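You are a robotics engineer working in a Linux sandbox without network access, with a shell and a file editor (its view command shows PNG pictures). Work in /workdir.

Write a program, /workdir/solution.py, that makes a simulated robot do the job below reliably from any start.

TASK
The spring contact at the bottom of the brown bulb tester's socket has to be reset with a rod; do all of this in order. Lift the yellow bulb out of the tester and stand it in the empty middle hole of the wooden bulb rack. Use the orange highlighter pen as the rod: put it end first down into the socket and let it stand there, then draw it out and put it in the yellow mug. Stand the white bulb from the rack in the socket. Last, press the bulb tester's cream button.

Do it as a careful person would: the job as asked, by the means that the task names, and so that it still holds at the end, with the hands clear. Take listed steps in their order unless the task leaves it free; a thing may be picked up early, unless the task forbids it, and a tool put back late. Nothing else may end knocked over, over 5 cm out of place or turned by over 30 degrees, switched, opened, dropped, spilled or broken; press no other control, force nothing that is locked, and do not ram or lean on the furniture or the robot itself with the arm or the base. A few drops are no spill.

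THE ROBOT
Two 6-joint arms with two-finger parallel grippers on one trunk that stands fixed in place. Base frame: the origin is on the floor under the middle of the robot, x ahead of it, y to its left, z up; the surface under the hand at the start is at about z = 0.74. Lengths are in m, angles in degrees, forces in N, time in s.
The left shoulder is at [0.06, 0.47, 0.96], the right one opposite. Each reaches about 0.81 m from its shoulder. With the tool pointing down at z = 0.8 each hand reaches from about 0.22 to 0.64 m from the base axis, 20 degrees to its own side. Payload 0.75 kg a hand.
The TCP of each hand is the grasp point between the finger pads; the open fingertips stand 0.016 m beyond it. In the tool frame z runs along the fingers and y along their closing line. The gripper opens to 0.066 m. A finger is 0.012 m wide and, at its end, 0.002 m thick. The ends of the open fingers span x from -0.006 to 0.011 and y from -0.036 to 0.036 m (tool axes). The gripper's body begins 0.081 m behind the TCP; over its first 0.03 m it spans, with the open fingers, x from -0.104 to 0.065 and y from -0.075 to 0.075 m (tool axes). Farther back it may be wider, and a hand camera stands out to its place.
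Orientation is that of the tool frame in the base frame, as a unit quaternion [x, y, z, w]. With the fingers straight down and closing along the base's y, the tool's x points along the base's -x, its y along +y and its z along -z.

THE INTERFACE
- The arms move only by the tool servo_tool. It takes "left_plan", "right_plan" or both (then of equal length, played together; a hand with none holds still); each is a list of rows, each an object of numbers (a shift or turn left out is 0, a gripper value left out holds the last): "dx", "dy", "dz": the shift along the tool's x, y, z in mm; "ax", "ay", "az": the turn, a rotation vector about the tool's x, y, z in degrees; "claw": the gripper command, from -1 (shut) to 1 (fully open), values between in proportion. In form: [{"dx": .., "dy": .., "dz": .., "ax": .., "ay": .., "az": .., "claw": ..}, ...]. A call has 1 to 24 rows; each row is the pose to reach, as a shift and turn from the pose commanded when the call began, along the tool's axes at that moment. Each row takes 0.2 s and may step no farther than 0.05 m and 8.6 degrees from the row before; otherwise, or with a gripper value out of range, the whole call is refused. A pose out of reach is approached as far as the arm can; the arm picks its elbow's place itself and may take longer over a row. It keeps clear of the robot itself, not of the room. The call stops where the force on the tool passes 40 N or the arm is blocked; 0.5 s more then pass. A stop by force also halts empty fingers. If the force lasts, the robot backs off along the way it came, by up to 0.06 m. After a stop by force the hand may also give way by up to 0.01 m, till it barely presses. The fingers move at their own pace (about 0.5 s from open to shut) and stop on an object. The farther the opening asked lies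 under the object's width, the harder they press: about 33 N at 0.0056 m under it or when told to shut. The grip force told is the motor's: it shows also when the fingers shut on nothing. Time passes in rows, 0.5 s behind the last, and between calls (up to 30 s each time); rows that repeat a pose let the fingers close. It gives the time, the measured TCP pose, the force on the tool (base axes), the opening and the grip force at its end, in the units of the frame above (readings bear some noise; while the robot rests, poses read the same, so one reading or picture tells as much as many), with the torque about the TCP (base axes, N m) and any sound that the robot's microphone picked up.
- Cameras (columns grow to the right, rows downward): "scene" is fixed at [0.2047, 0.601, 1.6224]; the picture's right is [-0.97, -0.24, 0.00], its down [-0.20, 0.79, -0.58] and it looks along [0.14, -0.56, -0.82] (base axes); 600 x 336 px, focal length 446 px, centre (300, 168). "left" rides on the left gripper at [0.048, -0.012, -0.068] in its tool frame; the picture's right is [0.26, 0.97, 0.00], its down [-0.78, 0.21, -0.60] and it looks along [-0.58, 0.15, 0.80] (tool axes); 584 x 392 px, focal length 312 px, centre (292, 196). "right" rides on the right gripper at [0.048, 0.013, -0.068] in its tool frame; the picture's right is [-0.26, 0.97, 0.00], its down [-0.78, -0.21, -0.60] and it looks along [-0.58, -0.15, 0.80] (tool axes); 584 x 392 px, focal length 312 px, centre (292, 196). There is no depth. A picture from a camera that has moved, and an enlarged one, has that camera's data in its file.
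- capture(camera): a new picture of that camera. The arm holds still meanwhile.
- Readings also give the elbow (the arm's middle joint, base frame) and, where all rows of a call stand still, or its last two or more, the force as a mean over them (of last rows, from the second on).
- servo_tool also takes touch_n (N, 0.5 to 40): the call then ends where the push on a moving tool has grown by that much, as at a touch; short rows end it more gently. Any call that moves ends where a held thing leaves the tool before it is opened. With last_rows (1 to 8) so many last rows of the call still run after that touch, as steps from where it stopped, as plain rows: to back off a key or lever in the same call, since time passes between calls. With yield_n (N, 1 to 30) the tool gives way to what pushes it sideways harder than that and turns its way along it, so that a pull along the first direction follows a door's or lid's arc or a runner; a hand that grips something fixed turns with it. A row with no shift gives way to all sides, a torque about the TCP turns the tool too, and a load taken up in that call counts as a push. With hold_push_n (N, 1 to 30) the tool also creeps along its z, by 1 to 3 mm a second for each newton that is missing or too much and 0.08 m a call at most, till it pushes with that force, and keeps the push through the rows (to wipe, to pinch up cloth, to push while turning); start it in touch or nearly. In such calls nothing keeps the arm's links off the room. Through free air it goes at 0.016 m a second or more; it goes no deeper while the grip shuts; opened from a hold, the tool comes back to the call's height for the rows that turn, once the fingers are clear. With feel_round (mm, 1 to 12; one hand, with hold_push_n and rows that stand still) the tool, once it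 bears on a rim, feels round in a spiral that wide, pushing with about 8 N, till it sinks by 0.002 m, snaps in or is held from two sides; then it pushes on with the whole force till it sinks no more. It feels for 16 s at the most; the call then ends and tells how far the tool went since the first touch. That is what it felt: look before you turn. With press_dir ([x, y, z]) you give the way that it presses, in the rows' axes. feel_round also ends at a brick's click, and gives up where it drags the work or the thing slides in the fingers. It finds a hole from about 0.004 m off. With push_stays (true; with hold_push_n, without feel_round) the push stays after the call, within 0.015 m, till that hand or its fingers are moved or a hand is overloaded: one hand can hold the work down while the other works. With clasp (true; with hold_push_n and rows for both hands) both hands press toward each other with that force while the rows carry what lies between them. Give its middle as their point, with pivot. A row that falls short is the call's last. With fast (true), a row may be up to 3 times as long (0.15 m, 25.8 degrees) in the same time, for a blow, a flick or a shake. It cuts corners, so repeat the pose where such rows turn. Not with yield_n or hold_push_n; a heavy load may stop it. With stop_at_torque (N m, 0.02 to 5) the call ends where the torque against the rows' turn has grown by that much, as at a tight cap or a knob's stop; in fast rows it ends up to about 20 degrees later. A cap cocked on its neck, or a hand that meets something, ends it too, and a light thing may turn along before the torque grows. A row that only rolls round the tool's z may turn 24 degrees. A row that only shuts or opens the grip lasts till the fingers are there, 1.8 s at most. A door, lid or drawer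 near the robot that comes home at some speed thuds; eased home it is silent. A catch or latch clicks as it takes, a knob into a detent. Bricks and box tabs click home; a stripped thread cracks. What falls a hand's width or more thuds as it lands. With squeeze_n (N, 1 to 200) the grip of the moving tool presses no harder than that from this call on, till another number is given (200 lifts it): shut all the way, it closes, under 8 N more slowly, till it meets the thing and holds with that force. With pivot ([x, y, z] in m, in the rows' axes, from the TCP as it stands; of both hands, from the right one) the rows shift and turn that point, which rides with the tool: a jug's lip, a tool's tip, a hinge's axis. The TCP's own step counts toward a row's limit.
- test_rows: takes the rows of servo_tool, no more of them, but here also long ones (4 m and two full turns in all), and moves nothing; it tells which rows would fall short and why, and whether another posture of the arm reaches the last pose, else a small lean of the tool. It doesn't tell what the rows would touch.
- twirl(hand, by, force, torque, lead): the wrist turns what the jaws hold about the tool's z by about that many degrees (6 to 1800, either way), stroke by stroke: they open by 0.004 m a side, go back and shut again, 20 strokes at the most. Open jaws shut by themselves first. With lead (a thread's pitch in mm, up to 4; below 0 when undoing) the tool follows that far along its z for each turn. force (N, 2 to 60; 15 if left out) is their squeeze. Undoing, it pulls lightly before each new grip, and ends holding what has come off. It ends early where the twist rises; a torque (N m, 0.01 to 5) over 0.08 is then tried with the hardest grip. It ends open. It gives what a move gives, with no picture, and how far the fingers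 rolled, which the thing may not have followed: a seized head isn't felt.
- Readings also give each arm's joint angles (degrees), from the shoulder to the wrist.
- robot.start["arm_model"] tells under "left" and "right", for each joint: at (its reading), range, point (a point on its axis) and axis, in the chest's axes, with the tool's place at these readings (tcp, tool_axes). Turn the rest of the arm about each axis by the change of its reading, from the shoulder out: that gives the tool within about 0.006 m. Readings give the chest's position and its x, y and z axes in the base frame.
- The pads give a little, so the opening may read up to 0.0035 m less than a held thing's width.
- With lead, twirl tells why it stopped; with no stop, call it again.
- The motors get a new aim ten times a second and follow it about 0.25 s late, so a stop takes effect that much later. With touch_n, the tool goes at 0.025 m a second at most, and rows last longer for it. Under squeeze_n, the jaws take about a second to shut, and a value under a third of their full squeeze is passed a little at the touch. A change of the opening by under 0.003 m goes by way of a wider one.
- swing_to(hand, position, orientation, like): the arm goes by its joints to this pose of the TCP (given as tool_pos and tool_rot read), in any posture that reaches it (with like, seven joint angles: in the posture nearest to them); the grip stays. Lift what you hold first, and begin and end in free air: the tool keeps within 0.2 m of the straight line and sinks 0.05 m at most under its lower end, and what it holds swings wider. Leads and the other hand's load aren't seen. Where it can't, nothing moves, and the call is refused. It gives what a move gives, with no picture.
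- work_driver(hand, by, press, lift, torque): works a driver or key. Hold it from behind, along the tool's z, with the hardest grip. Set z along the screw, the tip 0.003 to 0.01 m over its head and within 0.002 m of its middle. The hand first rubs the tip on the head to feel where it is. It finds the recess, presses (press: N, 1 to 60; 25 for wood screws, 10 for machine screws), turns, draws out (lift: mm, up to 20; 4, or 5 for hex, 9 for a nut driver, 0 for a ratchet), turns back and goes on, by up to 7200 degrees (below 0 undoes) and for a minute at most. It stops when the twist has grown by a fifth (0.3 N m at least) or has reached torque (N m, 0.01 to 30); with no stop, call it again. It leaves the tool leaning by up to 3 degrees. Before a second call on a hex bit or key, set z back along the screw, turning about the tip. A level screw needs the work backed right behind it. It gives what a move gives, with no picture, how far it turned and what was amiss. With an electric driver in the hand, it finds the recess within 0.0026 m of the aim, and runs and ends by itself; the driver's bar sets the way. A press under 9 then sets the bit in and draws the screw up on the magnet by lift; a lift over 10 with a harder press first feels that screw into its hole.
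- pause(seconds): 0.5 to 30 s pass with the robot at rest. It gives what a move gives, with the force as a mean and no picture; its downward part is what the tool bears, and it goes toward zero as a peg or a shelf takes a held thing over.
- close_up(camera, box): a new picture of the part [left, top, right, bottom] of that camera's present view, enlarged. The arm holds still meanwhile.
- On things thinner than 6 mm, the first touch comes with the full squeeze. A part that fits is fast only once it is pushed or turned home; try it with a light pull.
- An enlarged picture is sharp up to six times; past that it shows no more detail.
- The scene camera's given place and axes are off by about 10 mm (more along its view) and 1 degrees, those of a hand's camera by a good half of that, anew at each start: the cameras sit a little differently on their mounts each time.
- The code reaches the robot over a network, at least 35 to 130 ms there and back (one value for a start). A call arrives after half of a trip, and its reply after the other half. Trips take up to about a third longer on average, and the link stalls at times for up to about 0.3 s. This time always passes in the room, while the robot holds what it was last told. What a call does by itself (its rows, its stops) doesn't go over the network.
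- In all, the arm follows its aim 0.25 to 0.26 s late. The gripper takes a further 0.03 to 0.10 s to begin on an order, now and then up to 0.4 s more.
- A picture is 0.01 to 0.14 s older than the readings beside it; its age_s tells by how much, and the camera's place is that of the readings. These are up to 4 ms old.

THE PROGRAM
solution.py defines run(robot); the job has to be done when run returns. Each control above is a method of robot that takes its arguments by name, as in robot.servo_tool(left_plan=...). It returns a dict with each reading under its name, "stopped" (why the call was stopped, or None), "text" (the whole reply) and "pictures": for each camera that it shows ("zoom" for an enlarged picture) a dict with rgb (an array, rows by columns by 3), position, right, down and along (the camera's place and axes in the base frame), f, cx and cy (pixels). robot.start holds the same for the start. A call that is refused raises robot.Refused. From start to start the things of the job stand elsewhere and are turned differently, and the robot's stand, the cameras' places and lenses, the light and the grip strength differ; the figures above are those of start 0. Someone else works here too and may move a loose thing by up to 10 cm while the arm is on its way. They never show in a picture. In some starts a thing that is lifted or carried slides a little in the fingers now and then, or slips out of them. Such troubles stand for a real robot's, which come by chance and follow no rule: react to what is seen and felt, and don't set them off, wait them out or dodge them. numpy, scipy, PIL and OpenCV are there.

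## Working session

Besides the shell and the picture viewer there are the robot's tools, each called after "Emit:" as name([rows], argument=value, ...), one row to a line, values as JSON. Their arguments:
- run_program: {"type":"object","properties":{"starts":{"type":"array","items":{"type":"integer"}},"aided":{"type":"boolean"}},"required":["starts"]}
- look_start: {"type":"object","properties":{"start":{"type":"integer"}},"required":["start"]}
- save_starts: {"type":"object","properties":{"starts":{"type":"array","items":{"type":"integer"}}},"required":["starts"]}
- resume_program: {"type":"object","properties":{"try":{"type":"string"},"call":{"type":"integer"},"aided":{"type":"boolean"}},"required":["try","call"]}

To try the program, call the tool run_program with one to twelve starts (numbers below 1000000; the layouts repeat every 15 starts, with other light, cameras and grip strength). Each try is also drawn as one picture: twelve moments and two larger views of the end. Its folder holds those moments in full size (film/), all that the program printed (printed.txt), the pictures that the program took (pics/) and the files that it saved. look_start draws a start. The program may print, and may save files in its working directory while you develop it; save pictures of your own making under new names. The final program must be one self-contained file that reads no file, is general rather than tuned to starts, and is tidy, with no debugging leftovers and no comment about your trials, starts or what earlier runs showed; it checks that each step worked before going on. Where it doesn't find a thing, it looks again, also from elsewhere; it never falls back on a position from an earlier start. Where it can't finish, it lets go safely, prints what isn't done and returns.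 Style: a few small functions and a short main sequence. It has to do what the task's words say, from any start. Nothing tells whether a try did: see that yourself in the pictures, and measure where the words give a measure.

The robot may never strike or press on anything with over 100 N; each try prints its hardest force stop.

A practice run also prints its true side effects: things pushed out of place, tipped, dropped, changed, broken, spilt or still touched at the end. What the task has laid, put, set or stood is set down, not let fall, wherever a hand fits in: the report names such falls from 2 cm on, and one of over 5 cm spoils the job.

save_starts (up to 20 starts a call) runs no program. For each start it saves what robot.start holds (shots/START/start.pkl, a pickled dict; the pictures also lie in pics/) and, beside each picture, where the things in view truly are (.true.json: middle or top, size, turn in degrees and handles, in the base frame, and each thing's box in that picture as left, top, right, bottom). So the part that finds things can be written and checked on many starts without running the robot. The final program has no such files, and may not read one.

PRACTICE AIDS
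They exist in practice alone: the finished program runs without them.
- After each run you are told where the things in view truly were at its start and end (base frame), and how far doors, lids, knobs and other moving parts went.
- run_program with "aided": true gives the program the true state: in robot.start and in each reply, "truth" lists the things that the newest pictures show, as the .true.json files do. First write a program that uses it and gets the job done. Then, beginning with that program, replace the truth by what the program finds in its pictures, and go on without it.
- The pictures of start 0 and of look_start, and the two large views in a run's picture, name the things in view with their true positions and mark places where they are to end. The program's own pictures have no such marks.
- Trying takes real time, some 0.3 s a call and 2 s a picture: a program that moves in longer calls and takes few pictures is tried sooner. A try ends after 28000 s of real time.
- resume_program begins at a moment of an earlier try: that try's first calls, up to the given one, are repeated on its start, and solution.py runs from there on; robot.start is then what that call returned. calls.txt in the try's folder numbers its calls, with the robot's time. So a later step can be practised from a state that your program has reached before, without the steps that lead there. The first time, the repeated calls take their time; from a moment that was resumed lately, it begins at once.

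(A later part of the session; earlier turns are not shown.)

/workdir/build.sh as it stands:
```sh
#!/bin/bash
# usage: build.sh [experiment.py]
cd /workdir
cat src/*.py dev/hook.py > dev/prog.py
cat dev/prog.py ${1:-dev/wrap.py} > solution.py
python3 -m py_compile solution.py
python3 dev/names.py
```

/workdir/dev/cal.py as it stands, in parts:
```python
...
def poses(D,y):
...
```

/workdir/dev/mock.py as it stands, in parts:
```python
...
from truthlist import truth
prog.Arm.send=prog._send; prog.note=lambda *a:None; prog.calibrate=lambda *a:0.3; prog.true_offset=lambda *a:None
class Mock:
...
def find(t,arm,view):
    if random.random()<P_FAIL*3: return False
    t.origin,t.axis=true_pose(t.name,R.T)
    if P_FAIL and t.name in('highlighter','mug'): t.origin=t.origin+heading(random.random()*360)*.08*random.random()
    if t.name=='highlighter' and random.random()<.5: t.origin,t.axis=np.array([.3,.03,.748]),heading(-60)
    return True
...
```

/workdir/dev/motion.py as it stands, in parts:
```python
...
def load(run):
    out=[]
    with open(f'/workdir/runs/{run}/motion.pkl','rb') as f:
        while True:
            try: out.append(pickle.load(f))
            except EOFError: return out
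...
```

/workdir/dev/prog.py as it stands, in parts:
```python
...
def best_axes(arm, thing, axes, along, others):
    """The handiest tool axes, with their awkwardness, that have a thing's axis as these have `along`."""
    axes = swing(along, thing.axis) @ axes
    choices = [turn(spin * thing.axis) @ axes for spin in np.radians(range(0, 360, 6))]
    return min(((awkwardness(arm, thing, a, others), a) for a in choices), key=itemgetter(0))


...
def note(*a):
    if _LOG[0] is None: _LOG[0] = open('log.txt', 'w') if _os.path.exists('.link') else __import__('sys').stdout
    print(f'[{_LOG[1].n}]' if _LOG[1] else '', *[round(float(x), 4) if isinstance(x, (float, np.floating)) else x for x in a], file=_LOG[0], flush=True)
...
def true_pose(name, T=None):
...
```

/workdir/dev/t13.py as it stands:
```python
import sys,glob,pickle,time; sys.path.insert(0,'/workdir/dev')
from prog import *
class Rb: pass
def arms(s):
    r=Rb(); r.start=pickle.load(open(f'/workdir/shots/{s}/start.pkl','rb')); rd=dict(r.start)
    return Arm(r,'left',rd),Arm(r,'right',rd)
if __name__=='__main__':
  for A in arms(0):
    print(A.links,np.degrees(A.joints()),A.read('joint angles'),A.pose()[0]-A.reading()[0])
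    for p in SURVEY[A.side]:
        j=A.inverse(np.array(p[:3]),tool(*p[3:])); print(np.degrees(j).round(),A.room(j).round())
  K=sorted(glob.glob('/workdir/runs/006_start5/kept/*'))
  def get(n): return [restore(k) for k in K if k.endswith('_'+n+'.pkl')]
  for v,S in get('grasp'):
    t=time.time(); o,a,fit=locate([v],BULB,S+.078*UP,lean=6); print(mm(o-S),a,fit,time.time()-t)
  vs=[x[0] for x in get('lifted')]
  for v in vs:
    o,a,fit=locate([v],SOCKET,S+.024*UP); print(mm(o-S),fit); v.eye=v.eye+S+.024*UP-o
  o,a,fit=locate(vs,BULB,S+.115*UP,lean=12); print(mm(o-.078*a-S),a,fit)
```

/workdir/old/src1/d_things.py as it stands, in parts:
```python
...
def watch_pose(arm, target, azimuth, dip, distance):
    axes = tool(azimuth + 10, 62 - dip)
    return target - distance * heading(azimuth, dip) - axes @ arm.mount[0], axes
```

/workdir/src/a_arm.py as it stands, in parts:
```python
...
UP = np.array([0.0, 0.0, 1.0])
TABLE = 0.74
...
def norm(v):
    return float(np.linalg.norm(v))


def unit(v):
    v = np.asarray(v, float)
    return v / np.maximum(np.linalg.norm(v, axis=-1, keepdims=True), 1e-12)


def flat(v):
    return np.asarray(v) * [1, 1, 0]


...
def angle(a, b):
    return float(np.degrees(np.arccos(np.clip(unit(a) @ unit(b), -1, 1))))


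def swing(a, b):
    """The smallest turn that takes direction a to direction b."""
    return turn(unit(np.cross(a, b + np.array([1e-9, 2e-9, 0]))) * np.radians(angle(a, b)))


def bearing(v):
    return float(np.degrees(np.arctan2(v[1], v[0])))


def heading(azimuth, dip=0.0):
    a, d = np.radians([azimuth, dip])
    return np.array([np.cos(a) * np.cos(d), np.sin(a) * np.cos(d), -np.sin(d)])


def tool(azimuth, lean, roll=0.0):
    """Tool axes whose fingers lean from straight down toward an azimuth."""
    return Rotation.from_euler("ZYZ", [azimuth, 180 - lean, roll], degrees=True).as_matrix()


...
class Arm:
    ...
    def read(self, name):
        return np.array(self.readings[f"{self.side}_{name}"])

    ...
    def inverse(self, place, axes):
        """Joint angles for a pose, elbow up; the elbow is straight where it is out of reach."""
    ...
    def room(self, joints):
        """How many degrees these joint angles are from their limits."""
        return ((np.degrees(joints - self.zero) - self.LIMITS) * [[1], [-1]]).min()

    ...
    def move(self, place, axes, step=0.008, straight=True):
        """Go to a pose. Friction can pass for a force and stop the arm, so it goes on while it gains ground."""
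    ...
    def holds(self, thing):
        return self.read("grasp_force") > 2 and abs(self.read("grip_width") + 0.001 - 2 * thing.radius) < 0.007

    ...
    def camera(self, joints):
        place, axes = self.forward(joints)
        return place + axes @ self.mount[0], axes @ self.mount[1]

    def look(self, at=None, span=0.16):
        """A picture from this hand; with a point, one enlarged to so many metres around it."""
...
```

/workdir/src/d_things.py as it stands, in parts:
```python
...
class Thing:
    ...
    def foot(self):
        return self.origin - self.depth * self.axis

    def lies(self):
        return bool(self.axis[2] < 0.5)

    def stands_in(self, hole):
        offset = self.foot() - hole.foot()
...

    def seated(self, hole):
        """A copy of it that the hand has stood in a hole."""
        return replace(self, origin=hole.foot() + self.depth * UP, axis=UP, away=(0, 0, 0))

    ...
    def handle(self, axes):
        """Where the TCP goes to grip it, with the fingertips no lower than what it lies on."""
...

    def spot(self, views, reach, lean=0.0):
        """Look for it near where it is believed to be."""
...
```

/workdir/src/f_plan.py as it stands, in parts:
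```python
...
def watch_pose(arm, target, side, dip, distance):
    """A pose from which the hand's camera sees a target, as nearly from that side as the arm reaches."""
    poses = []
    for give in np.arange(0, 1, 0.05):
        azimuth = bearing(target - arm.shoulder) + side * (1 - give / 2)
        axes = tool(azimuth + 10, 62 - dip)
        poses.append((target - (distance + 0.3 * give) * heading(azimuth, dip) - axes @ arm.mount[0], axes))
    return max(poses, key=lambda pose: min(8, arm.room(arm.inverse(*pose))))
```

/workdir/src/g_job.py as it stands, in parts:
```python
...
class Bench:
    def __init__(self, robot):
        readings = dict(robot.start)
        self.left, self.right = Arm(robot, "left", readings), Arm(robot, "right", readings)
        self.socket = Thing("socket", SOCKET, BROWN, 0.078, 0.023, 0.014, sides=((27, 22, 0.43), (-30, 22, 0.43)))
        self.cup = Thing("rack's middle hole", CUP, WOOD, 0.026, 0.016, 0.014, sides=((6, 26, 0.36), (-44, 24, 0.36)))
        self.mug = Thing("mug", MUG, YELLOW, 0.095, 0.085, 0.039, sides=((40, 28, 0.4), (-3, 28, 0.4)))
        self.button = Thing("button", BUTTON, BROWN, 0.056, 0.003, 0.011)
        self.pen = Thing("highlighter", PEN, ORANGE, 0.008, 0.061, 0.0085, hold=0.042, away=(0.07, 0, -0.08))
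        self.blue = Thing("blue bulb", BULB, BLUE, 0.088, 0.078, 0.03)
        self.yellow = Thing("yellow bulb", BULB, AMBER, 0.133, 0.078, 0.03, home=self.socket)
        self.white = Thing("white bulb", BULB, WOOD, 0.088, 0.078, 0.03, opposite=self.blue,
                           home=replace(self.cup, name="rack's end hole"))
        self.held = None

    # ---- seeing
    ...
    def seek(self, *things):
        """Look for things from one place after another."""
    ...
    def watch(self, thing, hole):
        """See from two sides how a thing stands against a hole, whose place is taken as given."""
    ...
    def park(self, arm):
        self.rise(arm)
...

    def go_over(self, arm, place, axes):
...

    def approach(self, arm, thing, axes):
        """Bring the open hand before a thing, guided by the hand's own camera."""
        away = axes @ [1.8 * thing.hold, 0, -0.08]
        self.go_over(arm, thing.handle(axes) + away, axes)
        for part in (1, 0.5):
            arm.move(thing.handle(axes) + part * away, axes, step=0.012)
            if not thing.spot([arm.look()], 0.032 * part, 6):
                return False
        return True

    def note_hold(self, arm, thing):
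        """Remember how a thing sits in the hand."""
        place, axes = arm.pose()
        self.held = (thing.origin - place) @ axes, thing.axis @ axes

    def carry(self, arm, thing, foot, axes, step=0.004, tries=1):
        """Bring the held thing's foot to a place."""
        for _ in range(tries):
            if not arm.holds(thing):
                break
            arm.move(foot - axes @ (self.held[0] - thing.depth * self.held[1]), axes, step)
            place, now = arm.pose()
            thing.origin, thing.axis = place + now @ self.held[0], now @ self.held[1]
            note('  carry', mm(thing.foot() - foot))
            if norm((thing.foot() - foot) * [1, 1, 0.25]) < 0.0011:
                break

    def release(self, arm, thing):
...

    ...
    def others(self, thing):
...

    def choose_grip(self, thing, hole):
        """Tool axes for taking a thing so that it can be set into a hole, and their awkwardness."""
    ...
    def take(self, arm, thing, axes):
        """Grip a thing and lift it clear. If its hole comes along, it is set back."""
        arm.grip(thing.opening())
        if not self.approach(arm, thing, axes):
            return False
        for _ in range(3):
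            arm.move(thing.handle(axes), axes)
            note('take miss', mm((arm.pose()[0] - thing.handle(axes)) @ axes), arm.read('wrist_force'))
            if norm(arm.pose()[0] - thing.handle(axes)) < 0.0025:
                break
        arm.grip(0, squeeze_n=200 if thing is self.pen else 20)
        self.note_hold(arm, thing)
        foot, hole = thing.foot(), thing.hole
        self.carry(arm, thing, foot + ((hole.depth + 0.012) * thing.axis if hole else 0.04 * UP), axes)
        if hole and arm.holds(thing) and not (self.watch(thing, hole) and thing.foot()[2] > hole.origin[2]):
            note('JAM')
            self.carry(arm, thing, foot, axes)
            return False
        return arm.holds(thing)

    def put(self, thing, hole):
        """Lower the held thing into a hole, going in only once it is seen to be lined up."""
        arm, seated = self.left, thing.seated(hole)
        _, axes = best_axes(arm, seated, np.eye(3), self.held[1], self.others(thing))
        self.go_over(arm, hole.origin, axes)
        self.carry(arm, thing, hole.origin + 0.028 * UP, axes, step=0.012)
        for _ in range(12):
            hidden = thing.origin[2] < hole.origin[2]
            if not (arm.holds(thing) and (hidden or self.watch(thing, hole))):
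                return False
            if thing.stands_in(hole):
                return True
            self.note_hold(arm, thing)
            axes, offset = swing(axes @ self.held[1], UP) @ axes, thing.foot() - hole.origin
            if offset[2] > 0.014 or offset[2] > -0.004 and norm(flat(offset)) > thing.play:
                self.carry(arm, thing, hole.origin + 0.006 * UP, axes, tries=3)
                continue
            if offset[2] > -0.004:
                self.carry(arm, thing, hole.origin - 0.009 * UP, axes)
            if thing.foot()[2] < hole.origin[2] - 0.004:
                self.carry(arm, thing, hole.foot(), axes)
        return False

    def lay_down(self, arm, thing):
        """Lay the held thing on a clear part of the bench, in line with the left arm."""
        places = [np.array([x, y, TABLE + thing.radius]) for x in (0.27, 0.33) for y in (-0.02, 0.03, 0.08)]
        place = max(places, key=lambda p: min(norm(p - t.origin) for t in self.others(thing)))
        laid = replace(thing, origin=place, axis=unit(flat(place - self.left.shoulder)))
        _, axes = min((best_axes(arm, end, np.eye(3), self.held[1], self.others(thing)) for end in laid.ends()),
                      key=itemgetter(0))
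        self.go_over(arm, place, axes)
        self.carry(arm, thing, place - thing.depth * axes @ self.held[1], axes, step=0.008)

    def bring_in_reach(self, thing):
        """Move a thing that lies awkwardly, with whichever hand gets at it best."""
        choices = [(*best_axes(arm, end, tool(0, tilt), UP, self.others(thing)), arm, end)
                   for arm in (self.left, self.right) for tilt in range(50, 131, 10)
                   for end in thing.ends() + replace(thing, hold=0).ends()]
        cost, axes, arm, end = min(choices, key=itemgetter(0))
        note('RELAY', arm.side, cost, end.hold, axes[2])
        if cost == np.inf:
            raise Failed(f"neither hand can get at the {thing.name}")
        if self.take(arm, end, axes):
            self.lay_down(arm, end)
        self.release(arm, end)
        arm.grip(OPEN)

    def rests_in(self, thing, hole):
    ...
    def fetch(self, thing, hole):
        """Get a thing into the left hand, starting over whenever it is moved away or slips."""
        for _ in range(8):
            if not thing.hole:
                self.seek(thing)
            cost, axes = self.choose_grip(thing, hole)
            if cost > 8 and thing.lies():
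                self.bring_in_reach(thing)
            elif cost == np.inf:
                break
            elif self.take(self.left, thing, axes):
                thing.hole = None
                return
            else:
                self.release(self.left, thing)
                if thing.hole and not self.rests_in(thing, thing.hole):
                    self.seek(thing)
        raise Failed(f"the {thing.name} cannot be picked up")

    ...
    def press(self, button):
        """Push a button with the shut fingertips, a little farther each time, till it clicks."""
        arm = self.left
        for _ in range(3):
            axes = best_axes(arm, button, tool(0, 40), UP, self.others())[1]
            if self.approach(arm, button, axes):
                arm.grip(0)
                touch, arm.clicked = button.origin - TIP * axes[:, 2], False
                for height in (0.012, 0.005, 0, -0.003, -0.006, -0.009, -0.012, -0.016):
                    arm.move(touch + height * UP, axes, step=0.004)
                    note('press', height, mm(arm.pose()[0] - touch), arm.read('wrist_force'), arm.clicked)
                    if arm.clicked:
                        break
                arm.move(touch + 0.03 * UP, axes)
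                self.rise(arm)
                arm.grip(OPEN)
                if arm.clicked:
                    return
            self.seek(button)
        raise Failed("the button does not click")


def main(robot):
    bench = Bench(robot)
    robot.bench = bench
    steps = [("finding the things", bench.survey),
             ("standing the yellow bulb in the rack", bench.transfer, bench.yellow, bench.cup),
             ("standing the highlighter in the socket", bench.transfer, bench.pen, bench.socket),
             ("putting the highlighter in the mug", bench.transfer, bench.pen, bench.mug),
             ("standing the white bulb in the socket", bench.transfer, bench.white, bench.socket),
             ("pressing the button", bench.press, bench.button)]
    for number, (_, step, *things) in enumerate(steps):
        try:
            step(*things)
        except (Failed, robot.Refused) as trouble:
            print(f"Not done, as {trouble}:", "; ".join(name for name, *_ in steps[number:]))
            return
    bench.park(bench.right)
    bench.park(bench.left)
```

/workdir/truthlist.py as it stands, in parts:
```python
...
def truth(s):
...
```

```bash
cd /workdir && cat > dev/edit.py <<'E'
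def sub(p,*pairs):
    s=open(p).read()
    for a,b in pairs:
        assert s.count(a)==1,(p,a,s.count(a)); s=s.replace(a,b)
    open(p,'w').write(s)
def cut(p,a,b,new):
    s=open(p).read(); i=s.index(a); j=s.index(b,i+1) if b else len(s)
    open(p,'w').write(s[:i]+new+s[j:])
E
python3 - <<'E'
import sys; sys.path.insert(0,'dev'); from edit import *
p='src/g_job.py'
cut(p,'    def approach','    def note_hold','''    def approach(self, arm, thing, axes):
        """Bring the open hand before a thing, guided by the hand's own camera."""
        self.go_over(arm, thing.handle(axes) + axes @ thing.away, axes)
        for part in (1, 0.5):
            arm.move(thing.handle(axes) + part * axes @ thing.away, axes, step=0.012)
            if not thing.spot([arm.look()], 0.025 * part, 6):
                return False
        return True

''')
sub(p,("self.held = (thing.origin - place) @ axes, thing.axis @ axes","self.load, self.held = (arm, thing), ((thing.origin - place) @ axes, thing.axis @ axes)"),
("        self.held = None\n","        self.load = self.held = None\n"),
("< 0.0011:","< 0.0009:"),
('''        if hole and arm.holds(thing) and not (self.watch(thing, hole) and thing.foot()[2] > hole.origin[2]):
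''','''        if hole and arm.holds(thing) and not (self.watch(thing, hole) and thing.hangs_over(hole)):
'''),
("self.others())[1]","self.others(button))[1]"),("if cost > 8 and","if cost > 10 and"))
cut(p,'    def put','    def lay_down','''    def put(self, thing, hole):
        """Lower the held thing into a hole, lining it up by sight. True once it stands on the floor."""
        arm = self.left
        cost, axes = best_axes(arm, thing.seated(hole), np.eye(3), self.held[1], self.others(thing))
        note('PUT', cost)
        if cost == np.inf:
            self.lay_down(arm, thing)
            return False
        self.go_over(arm, hole.origin, axes)
        self.carry(arm, thing, hole.origin + 0.028 * UP, axes, step=0.012)
        for _ in range(10):
            hidden = thing.origin[2] < hole.origin[2]
            if not (arm.holds(thing) and (hidden or self.watch(thing, hole))):
                return False
            if thing.stands_in(hole):
                return True
            self.note_hold(arm, thing)
            if angle(thing.axis, UP) > 15:
                return False
            axes, height = swing(axes @ self.held[1], UP) @ axes, thing.foot()[2] - hole.origin[2]
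            if height > -0.004:
                self.carry(arm, thing, hole.origin + 0.006 * UP, axes, tries=4)
            if -0.004 < height < 0.014:
                self.carry(arm, thing, hole.origin - 0.009 * UP, axes)
            if thing.foot()[2] < hole.origin[2] - 0.004:
                self.carry(arm, thing, hole.foot(), axes)
        return False

''')
sub(p,('''self.held[1], axes, step=0.008)
''','''self.held[1], axes, step=0.008)
        self.release(arm, thing)
'''),
('''            self.lay_down(arm, end)
        self.release(arm, end)
''','''            self.lay_down(arm, end)
        else:
            self.release(arm, end)
'''),
('''        for _ in range(tries):
            if not arm.holds(thing):
                break
''','''        for _ in range(tries):
            if not arm.holds(thing) or norm((thing.foot() - foot) * [1, 1, 0.2]) < 0.0009:
                break
'''),
('''            if norm((thing.foot() - foot) * [1, 1, 0.25]) < 0.0009:
                break
''',''),
('''

def main(robot):''','''
    def clear_away(self):
        """Lay down whatever is still held, and take both hands out of the way."""
        if self.load and self.load[0].holds(self.load[1]):
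            self.lay_down(*self.load)
        self.park(self.right)
        self.park(self.left)


def main(robot):'''),
('''            return
    bench.park(bench.right)
    bench.park(bench.left)
''','''            break
    with suppress(Failed, robot.Refused):
        bench.clear_away()
'''))
sub('src/d_things.py',('''    def seated(''','''    def hangs_over(self, hole):
        offset = self.foot() - hole.origin
        return norm(flat(offset)) < 0.03 and offset[2] > 0

    def seated('''))
E
./build.sh; cd dev; sed -i 's/prog.calibrate=lambda \*a:0.3/prog.calibrate=lambda *a:True/' mock.py; time python3 mock.py 12
cat > t35.py <<'E'
# Monte-Carlo planner check
from t13 import *
import os,prog; os.chdir('/workdir'); sys.path.insert(0,'/workdir')
from truthlist import truth
prog.note=lambda *a:None
g=np.random.default_rng(1)
for s in [0,1,2,3,4,5,6,8,9,10,11,12,13,14]*2:
    r=Rb(); r.start=pickle.load(open(f'/workdir/shots/{s}/start.pkl','rb')); b=Bench(r); T={**truth(0),**truth(s)}
    for t in (b.yellow, b.white, b.blue, b.pen, b.socket, b.cup, b.mug, b.button): t.origin, t.axis = true_pose(t.name,T)
    b.yellow.origin=b.cup.foot()+.078*UP
    b.pen.origin,b.pen.axis=b.socket.foot()+.061*UP,UP; c0,axes=b.choose_grip(b.pen,b.mug)
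    m=b.mug.origin
    while True:
        b.mug.origin=m+heading(g.random()*360)*g.uniform(.05,.1)
        if .21<b.mug.origin[0]<.41: break
    c1,_=best_axes(b.left,b.pen.seated(b.mug),np.eye(3),UP@axes,b.others(b.pen))
    rooms=[b.right.room(b.right.inverse(*watch_pose(b.right,b.mug.origin+.045*UP,*side))) for side in b.mug.sides+((0,40,.4),)]
    places = [np.array([x, y, TABLE + .0085]) for x in (0.27, 0.33) for y in (-0.02, 0.03, 0.08)]
    place = max(places, key=lambda p: min(norm(p - t.origin) for t in (b.mug,b.white,b.blue,b.yellow)))
    b.pen.origin,b.pen.axis=place,unit(flat(place - b.left.shoulder))
    print(s,b.mug.origin[:2].round(2),np.round([c0,c1,b.choose_grip(b.pen,b.socket)[0],b.choose_grip(b.pen,b.mug)[0]],1),np.round(rooms),place[:2])
E
python3 t35.py | sed -E 's/ +/ /g'
```

```text
r shift in (0, thing.away))
  File "/workdir/dev/prog.py", line 632, in <genexpr>
    gap = min(clearance(place + (HAND + shift) @ axes.T, *others) for shift in (0, thing.away))
              ~~~~~~~~~^^^^^^^^^^^^^^^^^^^^^^^^^^^^^^^^^^^^^^^^^^
  File "/workdir/dev/prog.py", line 624, in clearance
    *[np.linalg.norm(points - bulb.origin, axis=1).min() - bulb.radius for bulb in bulbs])
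                     ~~~~~~~^~~~~~~~~~~~~
TypeError: unsupported operand type(s) for -: 'float' and 'NoneType'

0 [0.31 0.33] [4.1 2.1 4.3 6.6] [16. 42. 10.] [0.27 0.08]
1 [0.26 0.2 ] [4. 2.1 7.4 inf] [35. 35. 48.] [ 0.27 -0.02]
2 [0.32 0.17] [4. 2.1 7.4 inf] [36. 34. 49.] [ 0.27 -0.02]
3 [0.24 0.19] [4.1 2.1 7.4 inf] [37. 34. 50.] [ 0.27 -0.02]
4 [0.33 0.31] [4.2 2.1 4.3 6.5] [13. 42. 12.] [0.27 0.08]
5 [0.29 0.27] [3.5 1.8 4.5 9.2] [15. 37. 35.] [0.27 0.03]
6 [0.33 0.31] [3.5 1.8 4.5 9.2] [12. 40. 12.] [0.27 0.03]
8 [0.34 0.26] [4.1 2.1 7.2 9.6] [16. 38. 31.] [ 0.27 -0.02]
9 [0.33 0.11] [4. 2.1 7.4 inf] [38. 35. 51.] [ 0.27 -0.02]
10 [0.38 0.21] [4. 2.1 6.8 9.2] [19. 36. 44.] [ 0.27 -0.02]
11 [0.28 0.38] [4.2 2.2 4.3 7.1] [ 8. 38. -8.] [0.27 0.08]
12 [0.31 0.22] [4.1 2.1 7.4 inf] [30. 35. 46.] [ 0.27 -0.02]
13 [0.35 0.21] [ 4. 2.1 7.4 17.3] [27. 35. 46.] [ 0.27 -0.02]
14 [0.22 0.21] [ 4. 2.1 7.4 11.5] [36. 34. 49.] [ 0.27 -0.02]
0 [0.29 0.19] [4.1 2.1 7.4 inf] [36. 34. 49.] [ 0.27 -0.02]
1 [0.34 0.21] [ 4. 2.1 7.4 17.3] [27. 35. 46.] [ 0.27 -0.02]
2 [0.25 0.16] [4. 2.1 7.4 inf] [38. 34. 51.] [ 0.27 -0.02]
3 [0.27 0.35] [4.1 2.2 4.3 7. ] [12. 43. 11.] [0.27 0.08]
4 [0.39 0.29] [4.2 2.1 4.3 6.4] [15. 41. 11.] [0.27 0.08]
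5 [0.37 0.13] [ 3.5 1.8 7.1 23. ] [37. 34. 50.] [ 0.27 -0.02]
6 [0.33 0.2 ] [3.5 1.8 7.1 inf] [33. 35. 47.] [ 0.27 -0.02]
8 [0.31 0.25] [ 4.1 2.1 7.2 11.1] [16. 37. 39.] [ 0.27 -0.02]
9 [0.28 0.1 ] [ 4. 2.1 34.3 inf] [39. 36. 51.] [ 0.33 -0.02]
10 [0.33 0.17] [4. 2.1 7.4 inf] [35. 35. 49.] [ 0.27 -0.02]
11 [0.25 0.38] [4.2 2.3 4.3 7.9] [17. 40. 1.] [0.27 0.08]
12 [0.39 0.13] [ 4.1 2.2 7.4 11.8] [36. 34. 49.] [ 0.27 -0.02]
13 [0.32 0.25] [ 4. 2.1 7.4 11.4] [ 9. 37. 40.] [ 0.27 -0.02]
14 [0.33 0.15] [4. 2.1 7.4 inf] [37. 34. 50.] [ 0.27 -0.02]
real	0m0.384s
user	0m0.553s
sys	0m0.036s
```

```bash
cd /workdir && python3 - <<'E'
import sys; sys.path.insert(0,'dev'); from edit import *
sub('src/g_job.py',('''        for _ in range(8):
            if not thing.hole:
                self.seek(thing)
''','''        for attempt in range(8):
            if not thing.hole:
                self.seek(thing)
            if thing.lies() and hole is self.mug:
                hole.depth = 0.071  # the hand will be level there, and has to stay over the rim
'''),("if cost > 10 and","if cost > 10 + 3 * attempt and"))
sub('src/f_plan.py',('''        azimuth = bearing(target - arm.shoulder) + side * (1 - give / 2)
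        axes = tool(azimuth + 10, 62 - dip)
        poses.append((target - (distance + 0.3 * give) * heading(azimuth, dip) - axes @ arm.mount[0], axes))
''','''        azimuth, slope = bearing(target - arm.shoulder) + side * (1 - give / 2), dip + give * (22 - dip)
        axes = tool(azimuth + 10, 62 - slope)
        poses.append((target - (distance + 0.3 * give) * heading(azimuth, slope) - axes @ arm.mount[0], axes))
'''))
sub('dev/mock.py',("    t.origin,t.axis=true_pose(t.name,R.T)\n","    t.origin,t.axis=true_pose(t.name,R.T)\n    if t.opposite: t.opposite.origin=true_pose('blue bulb',R.T)[0]\n"))
sub('dev/t35.py',("    print(s,","    b.mug.depth=.071\n    print(s,"))
E
./build.sh; cd dev;  (python3 mock.py 8 > /tmp/m.txt &) ; python3 t35.py | sed -E 's/ +/ /g' | awk 'NR<15'; sleep 20; cat /tmp/m.txt
```

```text
0 [0.31 0.33] [4.1 2.1 4.3 4.4] [ 9. 42. 19.] [0.27 0.08]
1 [0.26 0.2 ] [4. 2.1 7.4 9.1] [35. 35. 48.] [ 0.27 -0.02]
2 [0.32 0.17] [4. 2.1 7.4 9.1] [36. 34. 49.] [ 0.27 -0.02]
3 [0.24 0.19] [4.1 2.1 7.4 9.1] [37. 34. 50.] [ 0.27 -0.02]
4 [0.33 0.31] [4.2 2.1 4.3 4.3] [15. 42. 12.] [0.27 0.08]
5 [0.29 0.27] [3.5 1.8 4.5 5.3] [ 9. 37. 35.] [0.27 0.03]
6 [0.33 0.31] [3.5 1.8 4.5 5.2] [13. 40. 20.] [0.27 0.03]
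8 [0.34 0.26] [4.1 2.1 7.2 7.2] [11. 38. 31.] [ 0.27 -0.02]
9 [0.33 0.11] [4. 2.1 7.4 9.2] [38. 35. 51.] [ 0.27 -0.02]
10 [0.38 0.21] [4. 2.1 6.8 6.7] [19. 36. 44.] [ 0.27 -0.02]
11 [0.28 0.38] [4.2 2.2 4.3 4.9] [ 9. 38. 21.] [0.27 0.08]
12 [0.31 0.22] [4.1 2.1 7.4 9.1] [30. 35. 46.] [ 0.27 -0.02]
13 [0.35 0.21] [4. 2.1 7.4 9.1] [27. 35. 46.] [ 0.27 -0.02]
14 [0.22 0.21] [4. 2.1 7.4 7.5] [36. 34. 49.] [ 0.27 -0.02]
0 0 279
1 0.05 411
2 0.15 510
Not done, as the yellow bulb is not to be seen: finding the things; standing the yellow bulb in the rack; standing the highlighter in the socket; putting the highlighter in the mug; standing the white bulb in the socket; pressing the button
3 0.3 73
4 0 281
5 0.05 381
6 0.15 611
Not done, as the yellow bulb is not to be seen: finding the things; standing the yellow bulb in the rack; standing the highlighter in the socket; putting the highlighter in the mug; standing the white bulb in the socket; pressing the button
7 0.3 73
```

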